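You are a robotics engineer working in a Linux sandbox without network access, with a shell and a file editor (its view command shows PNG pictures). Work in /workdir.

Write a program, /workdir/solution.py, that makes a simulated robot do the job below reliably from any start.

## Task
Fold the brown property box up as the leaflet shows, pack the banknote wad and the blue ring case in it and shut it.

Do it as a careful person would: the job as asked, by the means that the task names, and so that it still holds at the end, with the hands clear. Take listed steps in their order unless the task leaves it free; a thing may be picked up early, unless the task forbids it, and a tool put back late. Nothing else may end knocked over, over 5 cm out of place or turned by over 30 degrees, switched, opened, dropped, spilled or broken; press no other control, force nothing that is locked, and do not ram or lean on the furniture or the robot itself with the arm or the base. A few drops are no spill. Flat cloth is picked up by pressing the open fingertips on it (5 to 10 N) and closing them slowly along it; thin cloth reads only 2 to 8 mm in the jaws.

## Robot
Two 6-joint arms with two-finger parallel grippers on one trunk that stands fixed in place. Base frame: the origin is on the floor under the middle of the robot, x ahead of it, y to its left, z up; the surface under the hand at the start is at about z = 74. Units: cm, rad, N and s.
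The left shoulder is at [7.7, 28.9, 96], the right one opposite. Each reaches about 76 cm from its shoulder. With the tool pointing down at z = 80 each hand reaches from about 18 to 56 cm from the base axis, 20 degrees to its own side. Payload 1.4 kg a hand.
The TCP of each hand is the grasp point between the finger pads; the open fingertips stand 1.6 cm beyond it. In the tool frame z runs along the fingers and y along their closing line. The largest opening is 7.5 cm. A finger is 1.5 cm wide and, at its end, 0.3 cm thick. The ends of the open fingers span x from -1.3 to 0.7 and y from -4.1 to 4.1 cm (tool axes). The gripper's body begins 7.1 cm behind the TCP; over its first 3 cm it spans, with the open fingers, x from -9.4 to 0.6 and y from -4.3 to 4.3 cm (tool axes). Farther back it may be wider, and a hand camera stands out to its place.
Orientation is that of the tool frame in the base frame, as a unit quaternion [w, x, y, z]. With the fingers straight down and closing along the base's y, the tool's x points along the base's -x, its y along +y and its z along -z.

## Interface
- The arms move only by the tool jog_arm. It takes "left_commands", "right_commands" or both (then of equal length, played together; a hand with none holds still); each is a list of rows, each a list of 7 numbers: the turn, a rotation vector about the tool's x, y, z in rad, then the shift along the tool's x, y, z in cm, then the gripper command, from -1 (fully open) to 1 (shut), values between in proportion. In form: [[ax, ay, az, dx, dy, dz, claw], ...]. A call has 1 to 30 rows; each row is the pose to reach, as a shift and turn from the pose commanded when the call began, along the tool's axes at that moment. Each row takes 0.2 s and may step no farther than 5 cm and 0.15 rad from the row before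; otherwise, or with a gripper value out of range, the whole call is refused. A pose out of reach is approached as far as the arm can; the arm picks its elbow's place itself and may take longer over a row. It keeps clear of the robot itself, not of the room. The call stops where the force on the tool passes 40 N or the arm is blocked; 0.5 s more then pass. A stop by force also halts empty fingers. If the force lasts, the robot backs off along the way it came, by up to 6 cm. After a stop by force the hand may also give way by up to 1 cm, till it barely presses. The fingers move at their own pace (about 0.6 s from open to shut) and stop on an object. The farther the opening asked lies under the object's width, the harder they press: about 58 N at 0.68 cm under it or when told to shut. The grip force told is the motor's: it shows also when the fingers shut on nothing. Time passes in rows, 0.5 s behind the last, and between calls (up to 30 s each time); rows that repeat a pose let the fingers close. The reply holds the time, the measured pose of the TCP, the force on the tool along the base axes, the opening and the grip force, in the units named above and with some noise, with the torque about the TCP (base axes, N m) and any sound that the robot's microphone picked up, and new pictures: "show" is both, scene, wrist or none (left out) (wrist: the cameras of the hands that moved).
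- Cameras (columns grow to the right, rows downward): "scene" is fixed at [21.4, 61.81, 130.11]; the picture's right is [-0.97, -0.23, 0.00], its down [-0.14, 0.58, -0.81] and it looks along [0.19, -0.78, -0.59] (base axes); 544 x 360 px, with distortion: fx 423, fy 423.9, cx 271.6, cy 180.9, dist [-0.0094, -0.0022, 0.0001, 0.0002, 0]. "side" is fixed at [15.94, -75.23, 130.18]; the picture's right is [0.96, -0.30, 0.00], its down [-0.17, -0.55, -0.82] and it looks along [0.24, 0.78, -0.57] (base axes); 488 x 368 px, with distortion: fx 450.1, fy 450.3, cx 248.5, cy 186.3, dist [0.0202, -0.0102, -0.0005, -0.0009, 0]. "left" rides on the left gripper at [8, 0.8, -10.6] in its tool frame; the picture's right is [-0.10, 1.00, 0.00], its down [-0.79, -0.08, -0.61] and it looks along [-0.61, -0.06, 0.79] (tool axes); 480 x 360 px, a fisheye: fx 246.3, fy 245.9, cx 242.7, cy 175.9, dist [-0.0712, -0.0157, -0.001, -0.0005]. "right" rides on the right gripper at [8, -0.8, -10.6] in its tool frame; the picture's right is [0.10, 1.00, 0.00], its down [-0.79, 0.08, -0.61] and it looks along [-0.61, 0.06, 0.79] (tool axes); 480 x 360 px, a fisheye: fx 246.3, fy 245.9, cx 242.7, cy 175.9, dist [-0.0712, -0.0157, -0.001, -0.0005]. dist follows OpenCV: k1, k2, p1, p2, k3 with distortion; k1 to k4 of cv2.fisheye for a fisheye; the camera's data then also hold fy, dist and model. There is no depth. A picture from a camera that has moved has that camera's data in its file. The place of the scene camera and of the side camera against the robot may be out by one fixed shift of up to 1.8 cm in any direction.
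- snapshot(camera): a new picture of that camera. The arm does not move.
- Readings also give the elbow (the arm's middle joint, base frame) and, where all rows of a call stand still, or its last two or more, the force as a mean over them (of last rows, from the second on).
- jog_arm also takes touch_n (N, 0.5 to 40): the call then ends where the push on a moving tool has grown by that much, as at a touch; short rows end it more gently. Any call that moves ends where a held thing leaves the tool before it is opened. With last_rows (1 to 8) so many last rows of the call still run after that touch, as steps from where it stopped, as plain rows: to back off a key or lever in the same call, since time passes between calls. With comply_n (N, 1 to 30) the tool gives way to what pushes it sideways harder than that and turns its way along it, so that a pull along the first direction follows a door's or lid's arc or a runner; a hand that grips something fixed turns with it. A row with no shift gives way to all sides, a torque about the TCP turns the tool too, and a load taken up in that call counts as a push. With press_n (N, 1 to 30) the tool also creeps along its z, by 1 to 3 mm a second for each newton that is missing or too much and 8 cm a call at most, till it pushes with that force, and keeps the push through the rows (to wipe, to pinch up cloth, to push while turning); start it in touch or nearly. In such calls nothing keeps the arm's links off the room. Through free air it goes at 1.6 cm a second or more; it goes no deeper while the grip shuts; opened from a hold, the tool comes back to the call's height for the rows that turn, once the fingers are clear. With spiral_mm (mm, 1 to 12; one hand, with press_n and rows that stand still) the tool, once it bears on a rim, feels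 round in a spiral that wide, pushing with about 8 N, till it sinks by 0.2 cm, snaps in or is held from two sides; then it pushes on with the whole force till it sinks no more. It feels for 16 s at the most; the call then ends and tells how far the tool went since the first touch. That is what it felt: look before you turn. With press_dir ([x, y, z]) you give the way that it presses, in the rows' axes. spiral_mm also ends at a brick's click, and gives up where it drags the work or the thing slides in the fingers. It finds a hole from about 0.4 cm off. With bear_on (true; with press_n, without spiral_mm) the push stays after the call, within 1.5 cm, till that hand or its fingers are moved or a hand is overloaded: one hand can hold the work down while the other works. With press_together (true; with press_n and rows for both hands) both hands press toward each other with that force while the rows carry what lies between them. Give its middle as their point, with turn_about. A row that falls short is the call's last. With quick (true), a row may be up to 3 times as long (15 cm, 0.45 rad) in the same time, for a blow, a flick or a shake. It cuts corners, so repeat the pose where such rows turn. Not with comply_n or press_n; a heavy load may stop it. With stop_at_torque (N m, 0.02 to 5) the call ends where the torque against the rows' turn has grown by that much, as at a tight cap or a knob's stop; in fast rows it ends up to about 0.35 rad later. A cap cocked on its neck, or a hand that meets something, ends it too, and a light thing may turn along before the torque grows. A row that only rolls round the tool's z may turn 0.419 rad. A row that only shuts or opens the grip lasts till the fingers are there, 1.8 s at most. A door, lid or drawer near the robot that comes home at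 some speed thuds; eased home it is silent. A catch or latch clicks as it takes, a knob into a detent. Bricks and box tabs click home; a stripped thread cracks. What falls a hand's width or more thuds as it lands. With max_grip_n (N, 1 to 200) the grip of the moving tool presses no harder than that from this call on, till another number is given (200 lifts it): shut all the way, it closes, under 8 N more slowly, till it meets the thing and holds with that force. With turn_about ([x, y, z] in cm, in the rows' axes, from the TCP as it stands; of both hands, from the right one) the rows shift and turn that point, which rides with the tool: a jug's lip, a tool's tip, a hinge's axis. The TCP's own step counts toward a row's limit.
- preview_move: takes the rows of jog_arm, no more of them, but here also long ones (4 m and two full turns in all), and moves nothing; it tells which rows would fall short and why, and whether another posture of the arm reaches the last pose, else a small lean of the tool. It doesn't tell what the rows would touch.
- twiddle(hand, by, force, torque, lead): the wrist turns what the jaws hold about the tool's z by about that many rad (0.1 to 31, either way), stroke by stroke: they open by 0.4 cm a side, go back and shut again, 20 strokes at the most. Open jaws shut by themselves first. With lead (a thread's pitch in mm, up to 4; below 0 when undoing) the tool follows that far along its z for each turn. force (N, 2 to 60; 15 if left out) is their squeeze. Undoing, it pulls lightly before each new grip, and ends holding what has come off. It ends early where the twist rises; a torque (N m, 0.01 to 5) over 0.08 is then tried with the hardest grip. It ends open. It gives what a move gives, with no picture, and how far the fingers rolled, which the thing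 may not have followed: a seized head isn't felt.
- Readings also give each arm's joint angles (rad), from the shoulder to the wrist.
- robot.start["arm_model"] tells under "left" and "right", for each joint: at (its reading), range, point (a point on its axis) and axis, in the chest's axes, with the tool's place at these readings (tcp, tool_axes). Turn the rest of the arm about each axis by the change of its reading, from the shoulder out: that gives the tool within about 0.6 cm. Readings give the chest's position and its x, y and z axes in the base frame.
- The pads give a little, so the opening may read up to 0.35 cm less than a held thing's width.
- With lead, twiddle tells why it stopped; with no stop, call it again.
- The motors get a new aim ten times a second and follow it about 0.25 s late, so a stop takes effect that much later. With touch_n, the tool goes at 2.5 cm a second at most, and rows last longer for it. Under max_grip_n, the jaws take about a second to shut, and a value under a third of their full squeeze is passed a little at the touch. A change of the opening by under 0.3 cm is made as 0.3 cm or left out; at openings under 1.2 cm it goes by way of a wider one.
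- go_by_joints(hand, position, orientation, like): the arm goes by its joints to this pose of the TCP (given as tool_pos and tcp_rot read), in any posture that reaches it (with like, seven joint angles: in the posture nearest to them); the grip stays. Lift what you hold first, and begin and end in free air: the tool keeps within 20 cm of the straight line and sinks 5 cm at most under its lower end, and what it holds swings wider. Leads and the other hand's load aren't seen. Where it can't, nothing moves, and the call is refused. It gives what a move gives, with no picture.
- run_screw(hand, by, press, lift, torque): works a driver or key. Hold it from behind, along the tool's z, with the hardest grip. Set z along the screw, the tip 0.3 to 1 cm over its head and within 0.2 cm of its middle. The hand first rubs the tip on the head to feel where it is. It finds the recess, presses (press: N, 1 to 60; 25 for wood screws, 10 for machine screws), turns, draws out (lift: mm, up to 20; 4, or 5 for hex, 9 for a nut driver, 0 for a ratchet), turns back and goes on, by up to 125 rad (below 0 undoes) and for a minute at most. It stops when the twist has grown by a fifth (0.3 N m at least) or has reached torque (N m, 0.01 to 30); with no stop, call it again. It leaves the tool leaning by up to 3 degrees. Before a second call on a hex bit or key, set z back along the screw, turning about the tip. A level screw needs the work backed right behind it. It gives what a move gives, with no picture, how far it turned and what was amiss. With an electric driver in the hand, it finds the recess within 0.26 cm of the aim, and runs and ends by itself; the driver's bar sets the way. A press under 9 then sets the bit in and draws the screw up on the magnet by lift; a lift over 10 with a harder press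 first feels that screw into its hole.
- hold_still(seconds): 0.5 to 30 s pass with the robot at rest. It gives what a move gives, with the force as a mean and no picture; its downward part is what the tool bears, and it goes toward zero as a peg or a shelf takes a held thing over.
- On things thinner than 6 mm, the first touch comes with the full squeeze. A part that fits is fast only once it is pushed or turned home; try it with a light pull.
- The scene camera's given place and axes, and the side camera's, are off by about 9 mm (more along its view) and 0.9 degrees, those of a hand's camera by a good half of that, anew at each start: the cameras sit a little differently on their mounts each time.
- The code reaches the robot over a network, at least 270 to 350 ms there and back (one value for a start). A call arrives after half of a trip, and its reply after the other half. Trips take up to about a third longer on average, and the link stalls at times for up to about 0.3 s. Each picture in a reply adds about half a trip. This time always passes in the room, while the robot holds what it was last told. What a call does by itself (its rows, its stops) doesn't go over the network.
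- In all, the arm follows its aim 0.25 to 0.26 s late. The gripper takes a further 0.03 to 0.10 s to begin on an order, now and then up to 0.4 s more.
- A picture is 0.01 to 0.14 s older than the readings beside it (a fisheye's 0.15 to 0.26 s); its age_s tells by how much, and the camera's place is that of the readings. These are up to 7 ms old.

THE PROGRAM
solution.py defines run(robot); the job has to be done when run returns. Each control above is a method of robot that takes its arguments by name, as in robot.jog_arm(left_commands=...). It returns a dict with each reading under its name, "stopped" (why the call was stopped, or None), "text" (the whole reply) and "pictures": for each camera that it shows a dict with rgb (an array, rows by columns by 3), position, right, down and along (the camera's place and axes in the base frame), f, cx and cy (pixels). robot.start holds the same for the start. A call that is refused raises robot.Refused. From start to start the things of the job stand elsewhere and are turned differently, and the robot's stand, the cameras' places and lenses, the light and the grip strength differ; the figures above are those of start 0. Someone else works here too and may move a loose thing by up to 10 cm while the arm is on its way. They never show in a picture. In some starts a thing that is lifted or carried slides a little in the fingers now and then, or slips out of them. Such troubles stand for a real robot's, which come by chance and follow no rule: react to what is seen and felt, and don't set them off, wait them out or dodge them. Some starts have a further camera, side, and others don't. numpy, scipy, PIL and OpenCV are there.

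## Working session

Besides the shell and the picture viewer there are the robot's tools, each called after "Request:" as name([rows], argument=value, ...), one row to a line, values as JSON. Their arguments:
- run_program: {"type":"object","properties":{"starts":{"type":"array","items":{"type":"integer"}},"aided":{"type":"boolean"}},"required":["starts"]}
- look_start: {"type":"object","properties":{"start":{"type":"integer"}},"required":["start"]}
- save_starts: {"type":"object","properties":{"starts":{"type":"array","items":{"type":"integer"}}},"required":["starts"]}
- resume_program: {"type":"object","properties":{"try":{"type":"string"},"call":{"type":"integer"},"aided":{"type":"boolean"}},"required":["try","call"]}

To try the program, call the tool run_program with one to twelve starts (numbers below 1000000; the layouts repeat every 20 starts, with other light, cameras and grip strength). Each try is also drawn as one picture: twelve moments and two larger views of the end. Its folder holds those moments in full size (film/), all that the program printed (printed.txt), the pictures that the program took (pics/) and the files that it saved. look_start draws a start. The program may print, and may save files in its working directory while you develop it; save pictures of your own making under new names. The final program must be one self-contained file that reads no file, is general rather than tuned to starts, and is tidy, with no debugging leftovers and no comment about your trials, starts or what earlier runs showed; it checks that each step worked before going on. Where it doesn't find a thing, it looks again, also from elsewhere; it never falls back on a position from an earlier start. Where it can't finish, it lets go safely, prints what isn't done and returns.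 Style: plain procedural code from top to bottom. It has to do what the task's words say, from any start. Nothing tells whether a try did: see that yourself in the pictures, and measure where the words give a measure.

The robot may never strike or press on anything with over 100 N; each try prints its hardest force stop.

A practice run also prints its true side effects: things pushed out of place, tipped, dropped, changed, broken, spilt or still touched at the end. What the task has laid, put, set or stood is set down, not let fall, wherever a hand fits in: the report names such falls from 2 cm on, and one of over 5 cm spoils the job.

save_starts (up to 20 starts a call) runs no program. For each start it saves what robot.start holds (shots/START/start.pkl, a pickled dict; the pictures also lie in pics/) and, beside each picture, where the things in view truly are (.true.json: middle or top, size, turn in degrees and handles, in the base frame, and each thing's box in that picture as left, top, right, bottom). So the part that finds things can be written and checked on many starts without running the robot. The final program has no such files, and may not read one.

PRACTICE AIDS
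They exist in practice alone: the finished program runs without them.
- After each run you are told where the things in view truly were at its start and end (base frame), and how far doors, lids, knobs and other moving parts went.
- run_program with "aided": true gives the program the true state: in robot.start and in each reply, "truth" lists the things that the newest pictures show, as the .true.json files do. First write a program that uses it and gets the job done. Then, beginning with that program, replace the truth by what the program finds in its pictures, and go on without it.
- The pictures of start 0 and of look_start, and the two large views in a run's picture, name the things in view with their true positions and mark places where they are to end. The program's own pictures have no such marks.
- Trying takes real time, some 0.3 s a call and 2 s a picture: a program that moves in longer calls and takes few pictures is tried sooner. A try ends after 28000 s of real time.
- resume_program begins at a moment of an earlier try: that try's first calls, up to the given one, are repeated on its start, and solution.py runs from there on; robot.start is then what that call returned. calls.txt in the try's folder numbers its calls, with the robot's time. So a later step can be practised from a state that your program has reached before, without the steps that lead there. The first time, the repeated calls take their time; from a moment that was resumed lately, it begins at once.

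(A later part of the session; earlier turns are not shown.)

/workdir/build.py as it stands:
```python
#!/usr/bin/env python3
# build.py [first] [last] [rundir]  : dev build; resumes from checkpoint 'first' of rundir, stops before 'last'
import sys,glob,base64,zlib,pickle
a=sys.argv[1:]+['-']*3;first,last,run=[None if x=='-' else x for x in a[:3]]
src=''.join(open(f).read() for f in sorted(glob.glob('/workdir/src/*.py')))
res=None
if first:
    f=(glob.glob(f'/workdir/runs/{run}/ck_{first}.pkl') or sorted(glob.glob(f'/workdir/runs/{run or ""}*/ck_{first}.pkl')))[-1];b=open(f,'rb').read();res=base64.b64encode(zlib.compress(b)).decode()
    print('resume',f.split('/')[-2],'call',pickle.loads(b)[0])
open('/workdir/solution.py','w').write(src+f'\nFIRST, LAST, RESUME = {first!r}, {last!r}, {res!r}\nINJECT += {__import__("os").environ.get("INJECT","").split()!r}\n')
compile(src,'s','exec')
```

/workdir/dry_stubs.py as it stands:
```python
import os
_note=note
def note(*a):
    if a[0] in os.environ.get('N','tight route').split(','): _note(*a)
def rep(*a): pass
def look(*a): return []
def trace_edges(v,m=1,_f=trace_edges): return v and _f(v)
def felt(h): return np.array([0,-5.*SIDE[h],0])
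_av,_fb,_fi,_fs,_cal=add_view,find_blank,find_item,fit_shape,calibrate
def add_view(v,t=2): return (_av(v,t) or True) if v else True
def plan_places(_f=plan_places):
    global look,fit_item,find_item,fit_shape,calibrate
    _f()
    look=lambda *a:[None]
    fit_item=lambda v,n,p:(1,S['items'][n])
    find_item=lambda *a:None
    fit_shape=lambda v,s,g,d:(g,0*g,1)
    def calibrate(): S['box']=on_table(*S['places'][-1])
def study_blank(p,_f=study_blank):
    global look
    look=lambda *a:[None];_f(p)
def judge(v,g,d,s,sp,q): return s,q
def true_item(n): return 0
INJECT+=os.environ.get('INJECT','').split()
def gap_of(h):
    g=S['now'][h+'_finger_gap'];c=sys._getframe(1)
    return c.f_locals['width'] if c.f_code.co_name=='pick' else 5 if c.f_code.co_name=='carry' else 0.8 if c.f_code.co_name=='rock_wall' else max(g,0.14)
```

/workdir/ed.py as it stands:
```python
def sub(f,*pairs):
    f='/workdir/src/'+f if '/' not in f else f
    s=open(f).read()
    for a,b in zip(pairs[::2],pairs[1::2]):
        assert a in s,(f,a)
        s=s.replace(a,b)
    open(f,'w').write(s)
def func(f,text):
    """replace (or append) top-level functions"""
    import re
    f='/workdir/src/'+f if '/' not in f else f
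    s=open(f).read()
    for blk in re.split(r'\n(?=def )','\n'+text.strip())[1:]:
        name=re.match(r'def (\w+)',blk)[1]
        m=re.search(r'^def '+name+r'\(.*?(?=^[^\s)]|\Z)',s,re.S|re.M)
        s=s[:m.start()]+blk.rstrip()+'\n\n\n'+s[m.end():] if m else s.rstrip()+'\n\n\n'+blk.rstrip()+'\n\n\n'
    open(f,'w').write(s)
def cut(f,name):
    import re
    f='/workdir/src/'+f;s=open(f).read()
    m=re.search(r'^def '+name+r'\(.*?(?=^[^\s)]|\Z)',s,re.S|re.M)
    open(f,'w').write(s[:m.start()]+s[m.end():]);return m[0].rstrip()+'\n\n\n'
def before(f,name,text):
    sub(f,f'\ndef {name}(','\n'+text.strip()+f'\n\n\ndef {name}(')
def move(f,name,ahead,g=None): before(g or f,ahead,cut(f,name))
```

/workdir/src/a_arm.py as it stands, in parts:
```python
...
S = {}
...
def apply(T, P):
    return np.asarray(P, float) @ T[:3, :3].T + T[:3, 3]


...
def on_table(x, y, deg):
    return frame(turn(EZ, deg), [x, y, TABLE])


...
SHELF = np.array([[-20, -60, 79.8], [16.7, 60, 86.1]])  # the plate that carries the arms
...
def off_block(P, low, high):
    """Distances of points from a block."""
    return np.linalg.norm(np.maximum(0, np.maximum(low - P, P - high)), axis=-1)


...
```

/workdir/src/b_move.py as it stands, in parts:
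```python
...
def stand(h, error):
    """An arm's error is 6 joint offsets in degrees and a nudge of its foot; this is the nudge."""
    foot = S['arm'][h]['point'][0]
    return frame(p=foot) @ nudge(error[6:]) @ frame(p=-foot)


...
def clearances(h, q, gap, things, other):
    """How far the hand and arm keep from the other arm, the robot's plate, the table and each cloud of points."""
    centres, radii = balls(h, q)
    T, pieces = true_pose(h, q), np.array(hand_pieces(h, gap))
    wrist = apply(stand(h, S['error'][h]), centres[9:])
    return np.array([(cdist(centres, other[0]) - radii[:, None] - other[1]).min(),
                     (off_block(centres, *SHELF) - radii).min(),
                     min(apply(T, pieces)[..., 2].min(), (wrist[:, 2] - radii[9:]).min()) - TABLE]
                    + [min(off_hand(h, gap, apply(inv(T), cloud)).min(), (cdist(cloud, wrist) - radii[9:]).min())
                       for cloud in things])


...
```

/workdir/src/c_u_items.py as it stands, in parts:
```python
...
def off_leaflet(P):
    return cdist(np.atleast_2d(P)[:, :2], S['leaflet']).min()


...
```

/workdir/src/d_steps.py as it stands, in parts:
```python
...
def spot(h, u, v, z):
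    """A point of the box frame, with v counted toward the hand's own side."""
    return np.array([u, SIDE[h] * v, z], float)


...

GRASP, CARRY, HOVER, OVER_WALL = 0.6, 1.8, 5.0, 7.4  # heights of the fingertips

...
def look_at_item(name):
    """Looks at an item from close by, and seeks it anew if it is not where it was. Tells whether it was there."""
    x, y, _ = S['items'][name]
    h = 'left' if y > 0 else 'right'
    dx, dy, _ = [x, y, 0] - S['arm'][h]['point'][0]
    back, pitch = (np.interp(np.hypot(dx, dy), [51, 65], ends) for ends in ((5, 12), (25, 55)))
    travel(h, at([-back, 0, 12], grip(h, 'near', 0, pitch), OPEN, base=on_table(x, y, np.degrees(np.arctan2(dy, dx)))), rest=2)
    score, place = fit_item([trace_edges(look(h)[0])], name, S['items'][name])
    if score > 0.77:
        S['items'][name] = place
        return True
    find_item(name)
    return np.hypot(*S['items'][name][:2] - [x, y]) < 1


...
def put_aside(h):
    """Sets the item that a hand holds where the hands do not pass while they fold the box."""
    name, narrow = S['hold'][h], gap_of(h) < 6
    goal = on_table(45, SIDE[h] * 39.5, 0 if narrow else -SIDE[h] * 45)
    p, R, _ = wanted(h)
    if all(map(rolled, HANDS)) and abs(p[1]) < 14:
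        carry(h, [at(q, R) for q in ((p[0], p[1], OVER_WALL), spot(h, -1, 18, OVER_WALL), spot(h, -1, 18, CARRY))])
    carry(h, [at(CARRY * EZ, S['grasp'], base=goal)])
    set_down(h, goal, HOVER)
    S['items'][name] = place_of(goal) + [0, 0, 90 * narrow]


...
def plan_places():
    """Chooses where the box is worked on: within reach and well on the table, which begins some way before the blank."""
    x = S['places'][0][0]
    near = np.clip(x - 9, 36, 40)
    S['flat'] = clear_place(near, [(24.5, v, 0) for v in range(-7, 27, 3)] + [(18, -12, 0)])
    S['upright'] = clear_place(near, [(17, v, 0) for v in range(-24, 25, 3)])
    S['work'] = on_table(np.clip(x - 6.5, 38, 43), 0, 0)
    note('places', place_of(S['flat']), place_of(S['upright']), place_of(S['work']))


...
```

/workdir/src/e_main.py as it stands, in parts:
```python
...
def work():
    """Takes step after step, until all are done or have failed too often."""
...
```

```bash
cd /workdir && export OMP_NUM_THREADS=1 OPENBLAS_NUM_THREADS=1 && cp -r src old/src_083 && cat > _e.py <<'E'
from ed import *
func('d_steps.py','''
def clear_place(x, nearest, swept):
    """The place nearest to (x, 0) at which these points of the box frame keep off the leaflet, or else the one that
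    is as close to the robot as the hands can work."""
    shifts = [(back, y) for back, y in product(np.arange(0, x - nearest + 0.1, 0.5), (0, 3, 6, 8)) if back < 3 or y >= 6]
    for back, y in sorted(shifts, key=lambda shift: shift[0] + 0.3 * shift[1]):
        place = on_table(x - back, y, 0)
        if off_leaflet(apply(place, swept)) > 1.5:
            break
    return place
''')
sub('d_steps.py',"clear_place(near, [(24.5","clear_place(near, 27, [(24.5","clear_place(near, [(17","clear_place(near, 33, [(17",
 "back, pitch = (np.interp(np.hypot(dx, dy), [51, 65], ends) for ends in ((5, 12), (25, 55)))",
 "back, pitch = (np.interp(np.hypot(dx, dy), [17, 31, 51, 65], values) for values in ((-2, 5, 5, 12), (0, 25, 25, 55)))",
 "0.6, 1.8, 5.0, 7.4","0.6, 1.8, 5.0, 8.4",
 "for q in ((p[0], p[1], OVER_WALL), spot(h, -1, 18, OVER_WALL), spot(h, -1, 18, CARRY))","for q in ((p[0], p[1], OVER_WALL + 2), spot(h, -1, 18, OVER_WALL + 2), spot(h, -1, 18, CARRY))",
 "9, 1.2)","9, 1.7)")
sub('b_move.py',"(off_block(centres, *SHELF) - radii).min(),","min((off_block(centres, *SHELF) - radii).min(), np.linalg.norm(centres[0] - shoulder) - 6.3),",
 "    wrist = apply(stand(h, S['error'][h]), centres[9:])\n","    wrist, shoulder = apply(stand(h, S['error'][h]), centres[9:]), S['arm'][h]['point'][1]\n",
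 "the other arm, the robot's plate, the table","the other arm, the robot's body, the table")
E
python3 _e.py && ./build.py && time ALL=1 ./dry.py 5,45 | grep -E '==|fold_ear|look_at|follow.*fold_ear' | cut -c1-150
```

```text
== 5 moves,rows [316, 2915]
l travel:473<look_at_item:1302<pick:1323 [ 6.  26.   3.2 11.7 19.8 12.1 10.3]
l travel:473<look_at_item:1302<park:1370 [ 7.5 37.8 11.5  6.7 31.6 15.8  5.5]
r travel:473<look_at_item:1302<pick:1323 [ 5.5 28.   5.1  4.8 23.6  4.8  7.8]
r travel:473<look_at_item:1302<park:1370 [ 9.5 54.1 11.9  7.5 52.1 22.2  5.3]
r travel:473<hold_lid:1640<fold_ear:1723 [ 4.3 12.5  8.3  9.2  8.3  2.4  4. ]
r hold_lid:1643<fold_ear:1723 [ 4.5 18.9 24.   5.6 15.5  9.   5.4]
r hold_lid:1645<fold_ear:1723 [ 4.6 11.6 17.3  5.6  8.3  9.   6.2]
l travel:473<fold_ear:1727 [ 3.9 14.8  2.   1.2 12.   3.8  3.9]
l fold_ear:1728 [ 4.1 13.   7.6  1.2 10.9  9.   4.9]
l follow:1206<fold_ear:1729 [1.6 7.9 2.3 1.2 5.7 9.  6.1]
l fold_ear:1730 [1.6 8.1 2.3 1.2 6.  9.  5.6]
l travel:473<see_box:1023<fold_ear:1731 [ 2.9 13.9  4.4  3.7  9.7  2.6  7.1]
l travel:473<hold_lid:1640<fold_ear:1723 [ 3.  22.9  3.7  9.5 17.9  3.   7.9]
l hold_lid:1643<fold_ear:1723 [ 4.8 23.1 18.9  5.6 17.6  9.   7.8]
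l hold_lid:1645<fold_ear:1723 [ 4.8 23.1 17.6  5.6 17.6  9.   7.8]
r travel:473<fold_ear:1727 [ 4.4 14.5  2.4  1.2 12.   3.4  0.3]
r fold_ear:1728 [ 4.7 12.9  7.9  1.2 10.9  9.   1.3]
r follow:1206<fold_ear:1729 [3.7 8.1 2.4 1.2 5.7 9.  6.4]
r fold_ear:1730 [3.8 8.4 2.3 1.2 6.  9.  9. ]
r travel:473<see_box:1023<fold_ear:1731 [ 4.  14.   4.9  3.7  9.7  2.6 10.1]
r travel:473<hold_front:1697<fold_ear:1725 [ 4.  18.5  1.6  5.1 13.7  4.5 18.1]
r hold_front:1706<fold_ear:1725 [ 4.9 20.9  7.4  1.9 17.4  9.  17.5]
l travel:473<hold_front:1697<fold_ear:1725 [ 4.1  9.2  3.   6.6  6.1  3.1 19.5]
l hold_front:1706<fold_ear:1725 [ 5.5 13.2  6.5  2.   9.9  9.  17.1]
== 45 moves,rows [316, 2914]
l travel:473<look_at_item:1302<pick:1323 [ 6.  25.1  3.3 11.7 19.8 12.1 10.3]
l travel:473<look_at_item:1302<park:1370 [ 7.5 36.9 11.5  6.7 31.1 15.4  5.5]
r travel:473<look_at_item:1302<pick:1323 [ 5.2 27.   5.6  4.8 23.3  4.8  7.8]
r travel:473<look_at_item:1302<park:1370 [ 9.6 53.6 12.2  7.5 52.  22.5  5.3]
r travel:473<hold_lid:1640<fold_ear:1723 [ 4.3 12.   8.8  9.2  8.3  2.4  4.3]
r hold_lid:1643<fold_ear:1723 [ 4.7 18.5 24.   5.6 15.5  9.   5.5]
r hold_lid:1645<fold_ear:1723 [ 4.7 11.  16.8  5.6  8.2  9.   6.3]
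l travel:473<fold_ear:1727 [ 3.9 14.3  2.   1.2 12.   3.6  3.9]
l fold_ear:1728 [ 4.1 12.5  7.5  1.2 10.9  9.   5. ]
l follow:1206<fold_ear:1729 [1.4 7.5 1.7 1.2 5.7 9.  6.3]
l fold_ear:1730 [1.5 7.7 1.7 1.2 6.  9.  5.7]
l travel:473<see_box:1023<fold_ear:1731 [ 2.9 13.5  3.8  3.7  9.7  2.6  7.2]
l travel:473<hold_lid:1640<fold_ear:1723 [ 3.1 22.3  3.6  9.5 17.7  2.9  7.9]
l hold_lid:1643<fold_ear:1723 [ 4.7 22.6 18.3  5.6 17.6  9.   7.9]
l hold_lid:1645<fold_ear:1723 [ 4.7 22.6 17.   5.6 17.6  9.   7.9]
r travel:473<fold_ear:1727 [ 4.5 14.   2.6  1.2 12.   3.4  0.9]
r fold_ear:1728 [ 4.8 12.3  8.1  1.2 10.9  9.   1.9]
r follow:1206<fold_ear:1729 [3.4 7.5 2.2 1.2 5.7 9.  6.3]
r fold_ear:1730 [3.5 7.8 2.1 1.2 6.  9.  9.2]
r travel:473<see_box:1023<fold_ear:1731 [ 4.2 13.5  4.6  3.7  9.7  2.6 10.3]
r travel:473<hold_front:1697<fold_ear:1725 [ 4.2 17.9  1.6  5.1 13.7  4.5 17.9]
r hold_front:1706<fold_ear:1725 [ 5.  20.3  7.5  1.9 17.4  9.  17.5]
l travel:473<hold_front:1697<fold_ear:1725 [ 4.1  8.8  2.9  6.6  6.1  3.1 19.5]
l hold_front:1706<fold_ear:1725 [ 5.5 12.7  6.4  2.   9.9  9.  17.1]
real	0m26.835s
user	0m52.632s
sys	0m0.287s
```

```bash
cd /workdir && export OMP_NUM_THREADS=1 OPENBLAS_NUM_THREADS=1
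./build.py && time ./dry.py 47,55,12,16 | cut -c1-150; grep -n '^INJECT' solution.py
```

```text
room*10,arm,slab,table,hand,box,things
== 47 moves,rows [311, 2870]
The box is folded, packed and shut.
== 55 moves,rows [303, 2858]
The box is folded, packed and shut.
== 12 moves,rows [316, 2949]
The box is folded, packed and shut.
== 16 moves,rows [311, 2885]
The box is folded, packed and shut.
2059:INJECT = []
2214:INJECT += []
real	0m51.905s
user	1m42.279s
sys	0m0.465s
```

Request:
run_program(starts=[505,515,601,604,605,608,612,614,617,618,619,623], aided=true)

```text
start 505: the program ran to its end; ended at 1081 s after 499 calls; force stops 0; side effects: none; picture: runs/084_start505/film.png
truly, at the start (base frame, cm): brown property box middle [26.4, 2.1, 74.1], turned -51.0 degrees; banknote wad middle [33.9, 26.9, 74.9], turned 117.0 degrees; brown property box inside top [26.7, 2.3, 74.2], turned -51.0 degrees; blue ring case middle [41.0, -33.2, 75.2], turned 86.0 degrees; brown property box left lid wing middle [31.8, 18.8, 74.1], turned to 0.0 degrees (shut 90.0, open 0.0); brown property box lid middle [37.8, 11.3, 74.1], turned to -0.0 degrees (shut 90.0, open 0.0); brown property box tuck flap middle [43.1, 15.6, 74.1], turned to -0.0 degrees (shut 90.0, open 0.0); brown property box left back ear middle [25.4, 14.7, 74.1], turned to 0.0 degrees (shut 90.0, open 0.0); brown property box back wall middle [32.1, 6.7, 74.1], turned to -0.0 degrees (shut 90.0, open 0.0); brown property box right lid wing middle [43.9, 3.9, 74.1], turned to 0.0 degrees (shut 90.0, open 0.0); brown property box left outer wall middle [19.4, 10.7, 74.1], turned to -0.0 degrees (shut 90.0, open 0.0); brown property box left wall top middle [17.7, 12.8, 74.1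], turned to -0.0 degrees (shut 90.0, open 0.0); brown property box left inner wall middle [16.0, 14.9, 74.1], turned to 0.0 degrees (shut 90.0, open 0.0); brown property box right back ear middle [38.6, -1.5, 74.1], turned to 0.0 degrees (shut 90.0, open 0.0); brown property box left front ear middle [14.3, 5.6, 74.1], turned to -0.0 degrees (shut 90.0, open 0.0); brown property box right outer wall middle [33.4, -6.5, 74.1], turned to -0.0 degrees (shut 90.0, open 0.0)
truly, at the end (base frame, cm): brown property box left wall top middle [39.4, 12.7, 79.1], turned to 91.2 degrees (shut 90.0, open 0.0); brown property box left outer wall middle [39.3, 12.9, 76.6], turned to 89.5 degrees (shut 90.0, open 0.0); brown property box left inner wall middle [39.5, 12.4, 76.7], turned to 88.0 degrees (shut 90.0, open 0.0); brown property box left lid wing middle [39.6, 11.7, 77.1], turned to 103.3 degrees (shut 90.0, open 0.0); brown property box lid middle [41.5, 4.6, 78.9], turned to 91.2 degrees (shut 90.0, open 0.0); brown property box front wall middle [36.7, 3.4, 76.6], turned to 89.2 degrees (shut 90.0, open 0.0); brown property box tuck flap middle [36.9, 3.4, 76.5], turned to 88.3 degrees (shut 90.0, open 0.0); brown property box right wall top middle [43.6, -3.5, 79.1], turned to 90.0 degrees (shut 90.0, open 0.0); brown property box back wall middle [46.1, 5.8, 76.6], turned to 91.3 degrees (shut 90.0, open 0.0); brown property box right outer wall middle [43.6, -3.7, 76.6], turned to 89.5 degrees (shut 90.0, open 0.0); brown property box right inner wall middle [43.5, -3.2, 76.7], turned to 89.2 degrees (shut 90.0, open 0.0); property box leaflet middle [64.9, -5.0, 87.3], turned -103.0 degrees
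truly, parts that move: brown property box left lid wing turns from 90 (shut) to 0 (open) degrees: 0 at the start, -26.4 to 172 on the way, 103.3 at the end; brown property box lid turns from 90 (shut) to 0 (open) degrees: -0 at the start, -3.5 to 91.2 on the way, 91.2 at the end; brown property box tuck flap turns from 90 (shut) to 0 (open) degrees: -0 at the start, -0 to 115.1 on the way, 88.3 at the end; brown property box left back ear turns from 90 (shut) to 0 (open) degrees: 0 at the start, -23.3 to 168.8 on the way, 89.4 at the end; brown property box back wall turns from 90 (shut) to 0 (open) degrees: -0 at the start, -0 to 151.6 on the way, 91.3 at the end; brown property box right lid wing turns from 90 (shut) to 0 (open) degrees: 0 at the start, 0 to 172 on the way, 103.3 at the end; brown property box left outer wall turns from 90 (shut) to 0 (open) degrees: -0 at the start, -0 to 90.5 on the way, 89.5 at the end; brown property box left wall top turns from 90 (shut) to 0 (open) degrees: -0 at the start, -0 to 101.3 on the way, 91.2 at the end

start 515: the program ran to its end; ended at 998 s after 463 calls; force stops 0; side effects: none; picture: runs/084_start515/film.png
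truly, at the start (base frame, cm): brown property box middle [31.6, -12.9, 74.1], turned -61.0 degrees; banknote wad middle [37.9, 12.3, 74.9], turned 8.0 degrees; brown property box inside top [31.9, -12.7, 74.2], turned -61.0 degrees; blue ring case middle [36.9, -39.9, 75.2], turned 98.0 degrees; brown property box left wall top middle [25.0, -0.8, 74.1], turned to -0.0 degrees (shut 90.0, open 0.0); brown property box left inner wall middle [23.7, 1.6, 74.1], turned to -0.0 degrees (shut 90.0, open 0.0); brown property box left outer wall middle [26.3, -3.2, 74.1], turned to -0.0 degrees (shut 90.0, open 0.0); brown property box left back ear middle [32.9, -0.3, 74.1], turned to 0.0 degrees (shut 90.0, open 0.0); brown property box left lid wing middle [39.9, 2.5, 74.1], turned to 0.0 degrees (shut 90.0, open 0.0); brown property box left front ear middle [20.3, -7.2, 74.1], turned to -0.0 degrees (shut 90.0, open 0.0); brown property box back wall middle [38.1, -9.4, 74.1], turned to -0.0 degrees (shut 90.0, open 0.0); brown property box right front ear middle [30.3, -25.5, 74.1], turned to -0.0 degrees (shut 90.0, open 0.0); brown property box lid middle [44.4, -5.9, 74.1], turned to -0.0 degrees (shut 90.0, open 0.0); brown property box front wall middle [25.2, -16.4, 74.1], turned to 0.0 degrees (shut 90.0, open 0.0); brown property box right outer wall middle [36.9, -22.7, 74.1], turned to -0.0 degrees (shut 90.0, open 0.0); brown property box right wall top middle [38.2, -25.1, 74.1], turned to -0.0 degrees (shut 90.0, open 0.0)
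truly, at the end (base frame, cm): brown property box left wall top middle [39.2, 12.5, 79.1], turned to 94.5 degrees (shut 90.0, open 0.0); brown property box left outer wall middle [39.1, 12.8, 76.6], turned to 89.5 degrees (shut 90.0, open 0.0); brown property box left inner wall middle [39.3, 12.3, 76.6], turned to 84.7 degrees (shut 90.0, open 0.0); brown property box left lid wing middle [39.4, 11.5, 77.1], turned to 103.3 degrees (shut 90.0, open 0.0); brown property box lid middle [41.1, 4.4, 78.9], turned to 91.5 degrees (shut 90.0, open 0.0); brown property box front wall middle [36.4, 3.3, 76.6], turned to 89.3 degrees (shut 90.0, open 0.0); brown property box tuck flap middle [36.6, 3.3, 76.5], turned to 88.0 degrees (shut 90.0, open 0.0); brown property box right wall top middle [43.0, -3.8, 79.1], turned to 87.7 degrees (shut 90.0, open 0.0); brown property box right outer wall middle [43.1, -4.0, 76.6], turned to 89.5 degrees (shut 90.0, open 0.0); brown property box right inner wall middle [43.0, -3.5, 76.7], turned to 91.5 degrees (shut 90.0, open 0.0); brown property box back wall middle [45.8, 5.5, 76.6], turned to 91.0 degrees (shut 90.0, open 0.0); brown property box right lid wing middle [42.8, -2.8, 77.1], turned to 103.3 degrees (shut 90.0, open 0.0); property box leaflet middle [66.3, -16.0, 87.3], turned -81.0 degrees
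truly, parts that move: brown property box left wall top turns from 90 (shut) to 0 (open) degrees: -0 at the start, -0 to 103.4 on the way, 94.5 at the end; brown property box left inner wall turns from 90 (shut) to 0 (open) degrees: -0 at the start, -0 to 108.1 on the way, 84.7 at the end; brown property box left outer wall turns from 90 (shut) to 0 (open) degrees: -0 at the start, -0 to 90.6 on the way, 89.5 at the end; brown property box left back ear turns from 90 (shut) to 0 (open) degrees: 0 at the start, -23.1 to 170.5 on the way, 89.9 at the end; brown property box left lid wing turns from 90 (shut) to 0 (open) degrees: 0 at the start, -26.2 to 172 on the way, 103.3 at the end; brown property box left front ear turns from 90 (shut) to 0 (open) degrees: -0 at the start, -0 to 167.9 on the way, 89.4 at the end; brown property box back wall turns from 90 (shut) to 0 (open) degrees: -0 at the start, -0 to 149.6 on the way, 91 at the end; brown property box right front ear turns from 90 (shut) to 0 (open) degrees: -0 at the start, -0 to 170 on the way, 89.4 at the end

start 601: the program ran to its end; ended at 993 s after 468 calls; force stops 0; side effects: none; picture: runs/084_start601/film.png
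truly, at the start (base frame, cm): brown property box middle [38.3, 1.5, 74.1], turned -107.0 degrees; banknote wad middle [44.1, 24.2, 74.9], turned -64.0 degrees; brown property box inside top [38.7, 1.4, 74.2], turned -107.0 degrees; blue ring case middle [49.2, -31.3, 75.2], turned 62.0 degrees; brown property box left inner wall middle [43.3, 17.2, 74.1], turned to -0.0 degrees (shut 90.0, open 0.0); brown property box left front ear middle [34.6, 13.6, 74.1], turned to -0.0 degrees (shut 90.0, open 0.0); brown property box left wall top middle [42.5, 14.7, 74.1], turned to -0.0 degrees (shut 90.0, open 0.0); brown property box right inner wall middle [33.4, -14.3, 74.1], turned to -0.0 degrees (shut 90.0, open 0.0)
truly, at the end (base frame, cm): brown property box left wall top middle [39.9, 12.8, 79.1], turned to 92.5 degrees (shut 90.0, open 0.0); brown property box left outer wall middle [39.9, 13.1, 76.6], turned to 89.5 degrees (shut 90.0, open 0.0); brown property box left inner wall middle [40.0, 12.5, 76.6], turned to 86.6 degrees (shut 90.0, open 0.0); brown property box left lid wing middle [40.1, 11.8, 77.1], turned to 103.3 degrees (shut 90.0, open 0.0); brown property box lid middle [41.5, 4.6, 78.9], turned to 91.2 degrees (shut 90.0, open 0.0); brown property box front wall middle [36.7, 3.7, 76.6], turned to 89.2 degrees (shut 90.0, open 0.0); brown property box tuck flap middle [36.9, 3.7, 76.5], turned to 88.3 degrees (shut 90.0, open 0.0); brown property box right wall top middle [43.1, -3.6, 79.1], turned to 91.4 degrees (shut 90.0, open 0.0); brown property box right outer wall middle [43.2, -3.8, 76.6], turned to 89.5 degrees (shut 90.0, open 0.0); brown property box right inner wall middle [43.1, -3.3, 76.7], turned to 87.7 degrees (shut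 90.0, open 0.0)
truly, parts that move: brown property box left inner wall turns from 90 (shut) to 0 (open) degrees: -0 at the start, -0 to 109.2 on the way, 86.6 at the end; brown property box left front ear turns from 90 (shut) to 0 (open) degrees: -0 at the start, -0 to 169.8 on the way, 89.4 at the end; brown property box left wall top turns from 90 (shut) to 0 (open) degrees: -0 at the start, -0 to 103.6 on the way, 92.5 at the end; brown property box right inner wall turns from 90 (shut) to 0 (open) degrees: -0 at the start, -0 to 113 on the way, 87.7 at the end; brown property box right wall top turns from 90 (shut) to 0 (open) degrees: -0 at the start, -0.2 to 94 on the way, 91.4 at the end; brown property box right outer wall turns from 90 (shut) to 0 (open) degrees: -0 at the start, -0.1 to 90.6 on the way, 89.5 at the end; brown property box right front ear turns from 90 (shut) to 0 (open) degrees: -0 at the start, -0 to 171.9 on the way, 89.4 at the end; brown property box left outer wall turns from 90 (shut) to 0 (open) degrees: -0 at the start, -0 to 90.5 on the way, 89.5 at the end

start 604: the program ran to its end; ended at 1060 s after 486 calls; force stops 0; side effects: none; picture: runs/084_start604/film.png
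truly, at the start (base frame, cm): brown property box middle [36.6, -11.7, 74.1], turned -53.0 degrees; banknote wad middle [47.5, 13.0, 74.9], turned -69.0 degrees; brown property box inside top [36.9, -11.5, 74.2], turned -53.0 degrees; blue ring case middle [45.3, -44.3, 75.2], turned 65.0 degrees; brown property box left lid wing middle [42.6, 4.8, 74.1], turned to 0.0 degrees (shut 90.0, open 0.0); brown property box right front ear middle [37.2, -24.4, 74.1], turned to -0.0 degrees (shut 90.0, open 0.0); brown property box left inner wall middle [26.6, 1.4, 74.1], turned to -0.0 degrees (shut 90.0, open 0.0); brown property box left back ear middle [36.0, 0.9, 74.1], turned to 0.0 degrees (shut 90.0, open 0.0)
truly, at the end (base frame, cm): brown property box left wall top middle [39.4, 13.0, 79.1], turned to 94.3 degrees (shut 90.0, open 0.0); brown property box left outer wall middle [39.3, 13.2, 76.6], turned to 89.5 degrees (shut 90.0, open 0.0); brown property box left lid wing middle [39.6, 12.0, 77.1], turned to 103.3 degrees (shut 90.0, open 0.0); brown property box lid middle [41.2, 4.8, 78.9], turned to 91.3 degrees (shut 90.0, open 0.0); brown property box front wall middle [36.4, 3.8, 76.6], turned to 89.3 degrees (shut 90.0, open 0.0); brown property box tuck flap middle [36.6, 3.8, 76.5], turned to 88.2 degrees (shut 90.0, open 0.0); brown property box right wall top middle [43.0, -3.4, 79.1], turned to 90.9 degrees (shut 90.0, open 0.0); brown property box back wall middle [45.9, 5.9, 76.6], turned to 91.2 degrees (shut 90.0, open 0.0); brown property box right outer wall middle [43.0, -3.6, 76.6], turned to 89.5 degrees (shut 90.0, open 0.0); brown property box right inner wall middle [42.9, -3.1, 76.7], turned to 88.3 degrees (shut 90.0, open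 0.0)
truly, parts that move: brown property box left lid wing turns from 90 (shut) to 0 (open) degrees: 0 at the start, -26.8 to 172 on the way, 103.3 at the end; brown property box right front ear turns from 90 (shut) to 0 (open) degrees: -0 at the start, -0 to 171.8 on the way, 89.4 at the end; brown property box left inner wall turns from 90 (shut) to 0 (open) degrees: -0 at the start, -0 to 106.5 on the way, 84.8 at the end; brown property box left back ear turns from 90 (shut) to 0 (open) degrees: 0 at the start, -22.9 to 171.2 on the way, 89.9 at the end; brown property box front wall turns from 90 (shut) to 0 (open) degrees: 0 at the start, 0 to 89.5 on the way, 89.3 at the end; brown property box left front ear turns from 90 (shut) to 0 (open) degrees: -0 at the start, -0 to 169.5 on the way, 89.4 at the end; brown property box right outer wall turns from 90 (shut) to 0 (open) degrees: -0 at the start, -0.1 to 90.6 on the way, 89.5 at the end; brown property box right wall top turns from 90 (shut) to 0 (open) degrees: -0 at the start, -0.2 to 95 on the way, 90.9 at the end

start 605: the program ran to its end; ended at 1051 s after 482 calls; force stops 0; side effects: none; picture: runs/084_start605/film.png
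truly, at the start (base frame, cm): brown property box middle [26.4, 2.1, 74.1], turned -51.0 degrees; banknote wad middle [33.9, 26.9, 74.9], turned 117.0 degrees; brown property box inside top [26.7, 2.3, 74.2], turned -51.0 degrees; blue ring case middle [41.0, -33.2, 75.2], turned 86.0 degrees; brown property box right front ear middle [27.4, -10.5, 74.1], turned to -0.0 degrees (shut 90.0, open 0.0); brown property box right wall top middle [35.2, -8.6, 74.1], turned to -0.0 degrees (shut 90.0, open 0.0); brown property box right inner wall middle [36.8, -10.7, 74.1], turned to -0.0 degrees (shut 90.0, open 0.0); brown property box right outer wall middle [33.4, -6.5, 74.1], turned to -0.0 degrees (shut 90.0, open 0.0); brown property box left back ear middle [25.4, 14.7, 74.1], turned to 0.0 degrees (shut 90.0, open 0.0); brown property box back wall middle [32.1, 6.7, 74.1], turned to -0.0 degrees (shut 90.0, open 0.0); brown property box left outer wall middle [19.4, 10.7, 74.1], turned to -0.0 degrees (shut 90.0, open 0.0); brown property box right back ear middle [38.6, -1.5, 74.1], turned to 0.0 degrees (shut 90.0, open 0.0); brown property box left wall top middle [17.7, 12.8, 74.1], turned to -0.0 degrees (shut 90.0, open 0.0); brown property box front wall middle [20.8, -2.5, 74.1], turned to 0.0 degrees (shut 90.0, open 0.0); brown property box left lid wing middle [31.8, 18.8, 74.1], turned to 0.0 degrees (shut 90.0, open 0.0); brown property box left inner wall middle [16.0, 14.9, 74.1], turned to 0.0 degrees (shut 90.0, open 0.0)
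truly, at the end (base frame, cm): brown property box left wall top middle [39.5, 12.0, 79.1], turned to 94.7 degrees (shut 90.0, open 0.0); brown property box left outer wall middle [39.4, 12.3, 76.6], turned to 89.5 degrees (shut 90.0, open 0.0); brown property box left lid wing middle [39.7, 11.0, 77.1], turned to 103.3 degrees (shut 90.0, open 0.0); brown property box lid middle [41.5, 3.9, 78.9], turned to 91.1 degrees (shut 90.0, open 0.0); brown property box front wall middle [36.8, 2.7, 76.6], turned to 89.1 degrees (shut 90.0, open 0.0); brown property box tuck flap middle [37.0, 2.7, 76.5], turned to 88.4 degrees (shut 90.0, open 0.0); brown property box right wall top middle [43.6, -4.2, 79.1], turned to 91.4 degrees (shut 90.0, open 0.0); brown property box right outer wall middle [43.6, -4.4, 76.6], turned to 89.5 degrees (shut 90.0, open 0.0); brown property box back wall middle [46.2, 5.1, 76.6], turned to 91.4 degrees (shut 90.0, open 0.0); brown property box right inner wall middle [43.5, -3.9, 76.7], turned to 87.8 degrees (shut 90.0, open 0.0); property box leaflet middle [65.0, -5.0, 87.3], turned -103.0 degrees
truly, parts that move: brown property box right front ear turns from 90 (shut) to 0 (open) degrees: -0 at the start, -0 to 171.7 on the way, 89.4 at the end; brown property box right wall top turns from 90 (shut) to 0 (open) degrees: -0 at the start, -0.3 to 93.3 on the way, 91.4 at the end; brown property box right inner wall turns from 90 (shut) to 0 (open) degrees: -0 at the start, -0 to 112 on the way, 87.8 at the end; brown property box right outer wall turns from 90 (shut) to 0 (open) degrees: -0 at the start, -0.1 to 90.6 on the way, 89.5 at the end; brown property box left back ear turns from 90 (shut) to 0 (open) degrees: 0 at the start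, -23.5 to 172 on the way, 89.5 at the end; brown property box back wall turns from 90 (shut) to 0 (open) degrees: -0 at the start, -0 to 148.9 on the way, 91.4 at the end; brown property box left outer wall turns from 90 (shut) to 0 (open) degrees: -0 at the start, -0 to 90.6 on the way, 89.5 at the end; brown property box right back ear turns from 90 (shut) to 0 (open) degrees: 0 at the start, -23.9 to 170.4 on the way, 89.4 at the end

start 608: the program ran to its end; ended at 1074 s after 476 calls; force stops 0; side effects: none; picture: runs/084_start608/film.png
truly, at the start (base frame, cm): brown property box middle [48.0, -9.7, 74.1], turned -95.0 degrees; banknote wad middle [48.6, 21.7, 74.9], turned -58.0 degrees; brown property box inside top [48.4, -9.7, 74.2], turned -95.0 degrees; blue ring case middle [55.2, -30.7, 75.2], turned 66.0 degrees; brown property box right inner wall middle [46.5, -26.1, 74.1], turned to -0.0 degrees (shut 90.0, open 0.0); brown property box right front ear middle [39.9, -19.4, 74.1], turned to -0.0 degrees (shut 90.0, open 0.0); brown property box right wall top middle [46.7, -23.4, 74.1], turned to -0.0 degrees (shut 90.0, open 0.0); brown property box right outer wall middle [47.0, -20.7, 74.1], turned to -0.0 degrees (shut 90.0, open 0.0)
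truly, at the end (base frame, cm): brown property box left wall top middle [39.9, 11.8, 79.1], turned to 90.2 degrees (shut 90.0, open 0.0); brown property box left outer wall middle [39.8, 12.0, 76.6], turned to 89.5 degrees (shut 90.0, open 0.0); brown property box left inner wall middle [39.9, 11.5, 76.7], turned to 88.9 degrees (shut 90.0, open 0.0); brown property box left lid wing middle [40.0, 10.8, 77.1], turned to 103.3 degrees (shut 90.0, open 0.0); brown property box lid middle [41.7, 3.6, 78.9], turned to 91.2 degrees (shut 90.0, open 0.0); brown property box front wall middle [36.9, 2.6, 76.6], turned to 89.2 degrees (shut 90.0, open 0.0); brown property box tuck flap middle [37.1, 2.6, 76.5], turned to 88.3 degrees (shut 90.0, open 0.0); brown property box right wall top middle [43.5, -4.5, 79.1], turned to 91.9 degrees (shut 90.0, open 0.0); brown property box right outer wall middle [43.5, -4.8, 76.6], turned to 89.5 degrees (shut 90.0, open 0.0); brown property box right inner wall middle [43.4, -4.3, 76.7], turned to 87.2 degrees (shut 90.0, open 0.0); brown property box back wall middle [46.4, 4.7, 76.6], turned to 91.3 degrees (shut 90.0, open 0.0)
truly, parts that move: brown property box right inner wall turns from 90 (shut) to 0 (open) degrees: -0 at the start, -0 to 108.9 on the way, 87.2 at the end; brown property box right front ear turns from 90 (shut) to 0 (open) degrees: -0 at the start, -0 to 171.6 on the way, 89.4 at the end; brown property box right wall top turns from 90 (shut) to 0 (open) degrees: -0 at the start, -0.3 to 93.9 on the way, 91.9 at the end; brown property box right outer wall turns from 90 (shut) to 0 (open) degrees: -0 at the start, -0.1 to 90.6 on the way, 89.5 at the end; brown property box front wall turns from 90 (shut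) to 0 (open) degrees: 0 at the start, 0 to 89.6 on the way, 89.2 at the end; brown property box left front ear turns from 90 (shut) to 0 (open) degrees: -0 at the start, -0 to 171.2 on the way, 89.4 at the end; brown property box left inner wall turns from 90 (shut) to 0 (open) degrees: -0 at the start, -0 to 103.4 on the way, 88.9 at the end; brown property box right back ear turns from 90 (shut) to 0 (open) degrees: 0 at the start, -21.6 to 164.1 on the way, 89.4 at the end

start 612: the program ran to its end; ended at 999 s after 470 calls; force stops 0; side effects: none; picture: runs/084_start612/film.png
truly, at the start (base frame, cm): brown property box middle [27.4, 13.1, 74.1], turned -84.0 degrees; banknote wad middle [36.2, 35.5, 74.9], turned 19.0 degrees; brown property box inside top [27.8, 13.2, 74.2], turned -84.0 degrees; blue ring case middle [40.3, -24.3, 75.2], turned 68.0 degrees; brown property box left wall top middle [25.9, 26.9, 74.1], turned to -0.0 degrees (shut 90.0, open 0.0); brown property box left inner wall middle [25.7, 29.5, 74.1], turned to -0.0 degrees (shut 90.0, open 0.0); brown property box left outer wall middle [26.2, 24.1, 74.1], turned to -0.0 degrees (shut 90.0, open 0.0); brown property box left back ear middle [33.5, 24.2, 74.1], turned to 0.0 degrees (shut 90.0, open 0.0); brown property box left front ear middle [19.2, 22.7, 74.1], turned to -0.0 degrees (shut 90.0, open 0.0); brown property box left lid wing middle [41.0, 24.2, 74.1], turned to 0.0 degrees (shut 90.0, open 0.0); brown property box back wall middle [34.7, 13.9, 74.1], turned to -0.0 degrees (shut 90.0, open 0.0); brown property box front wall middle [20.2, 12.3, 74.1], turned to 0.0 degrees (shut 90.0, open 0.0); brown property box lid middle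 [41.9, 14.7, 74.1], turned to -0.0 degrees (shut 90.0, open 0.0); brown property box tuck flap middle [48.8, 15.4, 74.1], turned to -0.0 degrees (shut 90.0, open 0.0); brown property box right back ear middle [35.7, 3.5, 74.1], turned to 0.0 degrees (shut 90.0, open 0.0); brown property box right outer wall middle [28.6, 2.1, 74.1], turned to -0.0 degrees (shut 90.0, open 0.0)
truly, at the end (base frame, cm): brown property box left wall top middle [38.8, 11.7, 79.1], turned to 89.3 degrees (shut 90.0, open 0.0); brown property box left outer wall middle [38.7, 12.0, 76.6], turned to 89.5 degrees (shut 90.0, open 0.0); brown property box left inner wall middle [38.9, 11.5, 76.7], turned to 89.9 degrees (shut 90.0, open 0.0); brown property box left lid wing middle [39.0, 10.7, 77.1], turned to 103.3 degrees (shut 90.0, open 0.0); brown property box lid middle [40.9, 3.6, 78.9], turned to 91.4 degrees (shut 90.0, open 0.0); brown property box front wall middle [36.1, 2.4, 76.6], turned to 89.3 degrees (shut 90.0, open 0.0); brown property box tuck flap middle [36.3, 2.4, 76.5], turned to 88.1 degrees (shut 90.0, open 0.0); brown property box right wall top middle [42.9, -4.5, 79.1], turned to 92.4 degrees (shut 90.0, open 0.0); brown property box right outer wall middle [43.0, -4.7, 76.6], turned to 89.5 degrees (shut 90.0, open 0.0); brown property box right inner wall middle [42.8, -4.2, 76.7], turned to 86.8 degrees (shut 90.0, open 0.0); brown property box right lid wing middle [42.6, -3.5, 77.1], turned to 103.3 degrees (shut 90.0, open 0.0)
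truly, parts that move: brown property box left wall top turns from 90 (shut) to 0 (open) degrees: -0 at the start, -0 to 103.3 on the way, 89.3 at the end; brown property box left inner wall turns from 90 (shut) to 0 (open) degrees: -0 at the start, -0 to 108.1 on the way, 89.9 at the end; brown property box left outer wall turns from 90 (shut) to 0 (open) degrees: -0 at the start, -0 to 90.6 on the way, 89.5 at the end; brown property box left back ear turns from 90 (shut) to 0 (open) degrees: 0 at the start, -23.1 to 172 on the way, 89.4 at the end; brown property box left front ear turns from 90 (shut) to 0 (open) degrees: -0 at the start, -0 to 171.9 on the way, 89.4 at the end; brown property box left lid wing turns from 90 (shut) to 0 (open) degrees: 0 at the start, -26.7 to 172 on the way, 103.3 at the end; brown property box back wall turns from 90 (shut) to 0 (open) degrees: -0 at the start, -0 to 148.7 on the way, 91.1 at the end; brown property box front wall turns from 90 (shut) to 0 (open) degrees: 0 at the start, 0 to 89.5 on the way, 89.3 at the end

start 614: the program ran to its end; ended at 1039 s after 485 calls; force stops 0; side effects: none; picture: runs/084_start614/film.png
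truly, at the start (base frame, cm): brown property box middle [35.3, -15.0, 74.1], turned -109.0 degrees; banknote wad middle [47.6, 11.7, 74.9], turned -168.0 degrees; brown property box inside top [35.6, -15.1, 74.2], turned -109.0 degrees; blue ring case middle [43.6, -44.7, 75.2], turned 83.0 degrees; brown property box right inner wall middle [29.9, -30.6, 74.1], turned to -0.0 degrees (shut 90.0, open 0.0); brown property box right wall top middle [30.8, -28.0, 74.1], turned to -0.0 degrees (shut 90.0, open 0.0); brown property box right outer wall middle [31.7, -25.4, 74.1], turned to -0.0 degrees (shut 90.0, open 0.0); brown property box right back ear middle [38.7, -27.1, 74.1], turned to 0.0 degrees (shut 90.0, open 0.0); brown property box right front ear middle [25.1, -22.5, 74.1], turned to -0.0 degrees (shut 90.0, open 0.0); brown property box right lid wing middle [46.1, -28.8, 74.1], turned to 0.0 degrees (shut 90.0, open 0.0); brown property box back wall middle [42.2, -17.4, 74.1], turned to -0.0 degrees (shut 90.0, open 0.0); brown property box front wall middle [28.3, -12.6, 74.1], turned to 0.0 degrees (shut 90.0, open 0.0); brown property box lid middle [49.1, -19.7, 74.1], turned to -0.0 degrees (shut 90.0, open 0.0); brown property box tuck flap middle [55.6, -22.0, 74.1], turned to -0.0 degrees (shut 90.0, open 0.0); brown property box left outer wall middle [38.9, -4.5, 74.1], turned to -0.0 degrees (shut 90.0, open 0.0); brown property box left back ear middle [45.4, -7.4, 74.1], turned to 0.0 degrees (shut 90.0, open 0.0)
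truly, at the end (base frame, cm): brown property box left wall top middle [39.8, 12.5, 79.1], turned to 93.6 degrees (shut 90.0, open 0.0); brown property box left outer wall middle [39.8, 12.7, 76.6], turned to 89.5 degrees (shut 90.0, open 0.0); brown property box left inner wall middle [39.9, 12.2, 76.6], turned to 85.5 degrees (shut 90.0, open 0.0); brown property box left lid wing middle [40.0, 11.5, 77.1], turned to 103.3 degrees (shut 90.0, open 0.0); brown property box lid middle [41.8, 4.4, 78.9], turned to 91.5 degrees (shut 90.0, open 0.0); brown property box front wall middle [37.0, 3.2, 76.6], turned to 89.3 degrees (shut 90.0, open 0.0); brown property box tuck flap middle [37.2, 3.2, 76.5], turned to 88.0 degrees (shut 90.0, open 0.0); brown property box right wall top middle [43.7, -3.8, 79.1], turned to 89.4 degrees (shut 90.0, open 0.0); brown property box right outer wall middle [43.8, -4.0, 76.6], turned to 89.4 degrees (shut 90.0, open 0.0); brown property box right inner wall middle [43.6, -3.5, 76.7], turned to 89.7 degrees (shut 90.0, open 0.0); property box leaflet middle [70.6, -16.0, 87.3], turned -78.0 degrees
truly, parts that move: brown property box right inner wall turns from 90 (shut) to 0 (open) degrees: -0 at the start, -0 to 110.2 on the way, 89.7 at the end; brown property box right wall top turns from 90 (shut) to 0 (open) degrees: -0 at the start, -0.2 to 92 on the way, 89.4 at the end; brown property box right outer wall turns from 90 (shut) to 0 (open) degrees: -0 at the start, -0.1 to 90.6 on the way, 89.4 at the end; brown property box right back ear turns from 90 (shut) to 0 (open) degrees: 0 at the start, -22.1 to 172 on the way, 89.4 at the end; brown property box right front ear turns from 90 (shut) to 0 (open) degrees: -0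 at the start, -0 to 169.8 on the way, 89.4 at the end; brown property box right lid wing turns from 90 (shut) to 0 (open) degrees: 0 at the start, -0.2 to 172 on the way, 103.3 at the end; brown property box back wall turns from 90 (shut) to 0 (open) degrees: -0 at the start, -0 to 151.1 on the way, 91 at the end; brown property box front wall turns from 90 (shut) to 0 (open) degrees: 0 at the start, 0 to 89.5 on the way, 89.3 at the end

start 617: the program ran to its end; ended at 1004 s after 456 calls; force stops 0; side effects: none; picture: runs/084_start617/film.png
truly, at the start (base frame, cm): brown property box middle [41.9, -18.0, 74.1], turned -112.0 degrees; banknote wad middle [52.8, 17.3, 74.9], turned -48.0 degrees; brown property box inside top [42.3, -18.2, 74.2], turned -112.0 degrees; blue ring case middle [55.4, -43.8, 75.2], turned 79.0 degrees; brown property box right inner wall middle [35.7, -33.3, 74.1], turned to -0.0 degrees (shut 90.0, open 0.0); brown property box right wall top middle [36.7, -30.8, 74.1], turned to -0.0 degrees (shut 90.0, open 0.0); brown property box right front ear middle [31.3, -24.9, 74.1], turned to -0.0 degrees (shut 90.0, open 0.0); brown property box right outer wall middle [37.7, -28.3, 74.1], turned to -0.0 degrees (shut 90.0, open 0.0); brown property box right back ear middle [44.6, -30.4, 74.1], turned to 0.0 degrees (shut 90.0, open 0.0)
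truly, at the end (base frame, cm): brown property box left wall top middle [38.8, 12.1, 79.1], turned to 91.2 degrees (shut 90.0, open 0.0); brown property box left outer wall middle [38.7, 12.3, 76.6], turned to 89.5 degrees (shut 90.0, open 0.0); brown property box left inner wall middle [38.8, 11.8, 76.7], turned to 88.0 degrees (shut 90.0, open 0.0); brown property box left lid wing middle [39.0, 11.1, 77.1], turned to 103.3 degrees (shut 90.0, open 0.0); brown property box lid middle [40.7, 4.0, 78.9], turned to 91.5 degrees (shut 90.0, open 0.0); brown property box front wall middle [35.9, 2.8, 76.6], turned to 89.4 degrees (shut 90.0, open 0.0); brown property box tuck flap middle [36.1, 2.9, 76.5], turned to 88.0 degrees (shut 90.0, open 0.0); brown property box right wall top middle [42.6, -4.2, 79.1], turned to 91.6 degrees (shut 90.0, open 0.0); brown property box right outer wall middle [42.6, -4.4, 76.6], turned to 89.5 degrees (shut 90.0, open 0.0); brown property box right inner wall middle [42.5, -3.9, 76.7], turned to 87.5 degrees (shut 90.0, open 0.0)
truly, parts that move: brown property box right inner wall turns from 90 (shut) to 0 (open) degrees: -0 at the start, -0 to 113 on the way, 87.5 at the end; brown property box right wall top turns from 90 (shut) to 0 (open) degrees: -0 at the start, -0.4 to 93.7 on the way, 91.6 at the end; brown property box right front ear turns from 90 (shut) to 0 (open) degrees: -0 at the start, -0 to 167.4 on the way, 89.4 at the end; brown property box right outer wall turns from 90 (shut) to 0 (open) degrees: -0 at the start, -0 to 90.6 on the way, 89.5 at the end; brown property box right back ear turns from 90 (shut) to 0 (open) degrees: 0 at the start, -23.6 to 169.5 on the way, 89.4 at the end; brown property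 box front wall turns from 90 (shut) to 0 (open) degrees: 0 at the start, 0 to 89.7 on the way, 89.4 at the end; brown property box left front ear turns from 90 (shut) to 0 (open) degrees: -0 at the start, -0 to 171.9 on the way, 89.4 at the end; brown property box back wall turns from 90 (shut) to 0 (open) degrees: -0 at the start, -0.1 to 150.5 on the way, 91 at the end

start 618: the program ran to its end; ended at 1087 s after 489 calls; force stops 0; side effects: none; picture: runs/084_start618/film.png
truly, at the start (base frame, cm): brown property box middle [33.1, -3.2, 74.1], turned -58.0 degrees; banknote wad middle [46.9, 32.8, 74.9], turned -123.0 degrees; brown property box inside top [33.5, -3.0, 74.2], turned -58.0 degrees; blue ring case middle [42.0, -26.6, 75.2], turned 114.0 degrees; brown property box right front ear middle [32.6, -15.8, 74.1], turned to -0.0 degrees (shut 90.0, open 0.0); brown property box right inner wall middle [41.9, -17.2, 74.1], turned to -0.0 degrees (shut 90.0, open 0.0); brown property box left inner wall middle [24.4, 10.8, 74.1], turned to -0.0 degrees (shut 90.0, open 0.0); brown property box left lid wing middle [40.5, 12.7, 74.1], turned to 0.0 degrees (shut 90.0, open 0.0); brown property box right wall top middle [40.5, -14.9, 74.1], turned to -0.0 degrees (shut 90.0, open 0.0)
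truly, at the end (base frame, cm): brown property box left wall top middle [38.3, 12.3, 79.1], turned to 90.7 degrees (shut 90.0, open 0.0); brown property box left outer wall middle [38.2, 12.5, 76.6], turned to 89.5 degrees (shut 90.0, open 0.0); brown property box left inner wall middle [38.4, 12.0, 76.7], turned to 88.4 degrees (shut 90.0, open 0.0); brown property box left lid wing middle [38.5, 11.2, 77.1], turned to 103.3 degrees (shut 90.0, open 0.0); brown property box lid middle [40.3, 4.1, 78.9], turned to 91.1 degrees (shut 90.0, open 0.0); brown property box front wall middle [35.5, 3.0, 76.6], turned to 89.1 degrees (shut 90.0, open 0.0); brown property box tuck flap middle [35.7, 3.0, 76.5], turned to 88.3 degrees (shut 90.0, open 0.0); brown property box right wall top middle [42.3, -4.0, 79.1], turned to 94.4 degrees (shut 90.0, open 0.0); brown property box right outer wall middle [42.3, -4.2, 76.6], turned to 89.5 degrees (shut 90.0, open 0.0); brown property box back wall middle [44.9, 5.3, 76.6], turned to 91.3 degrees (shut 90.0, open 0.0); brown property box right inner wall middle [42.2, -3.7, 76.6], turned to 84.8 degrees (shut 90.0, open 0.0)
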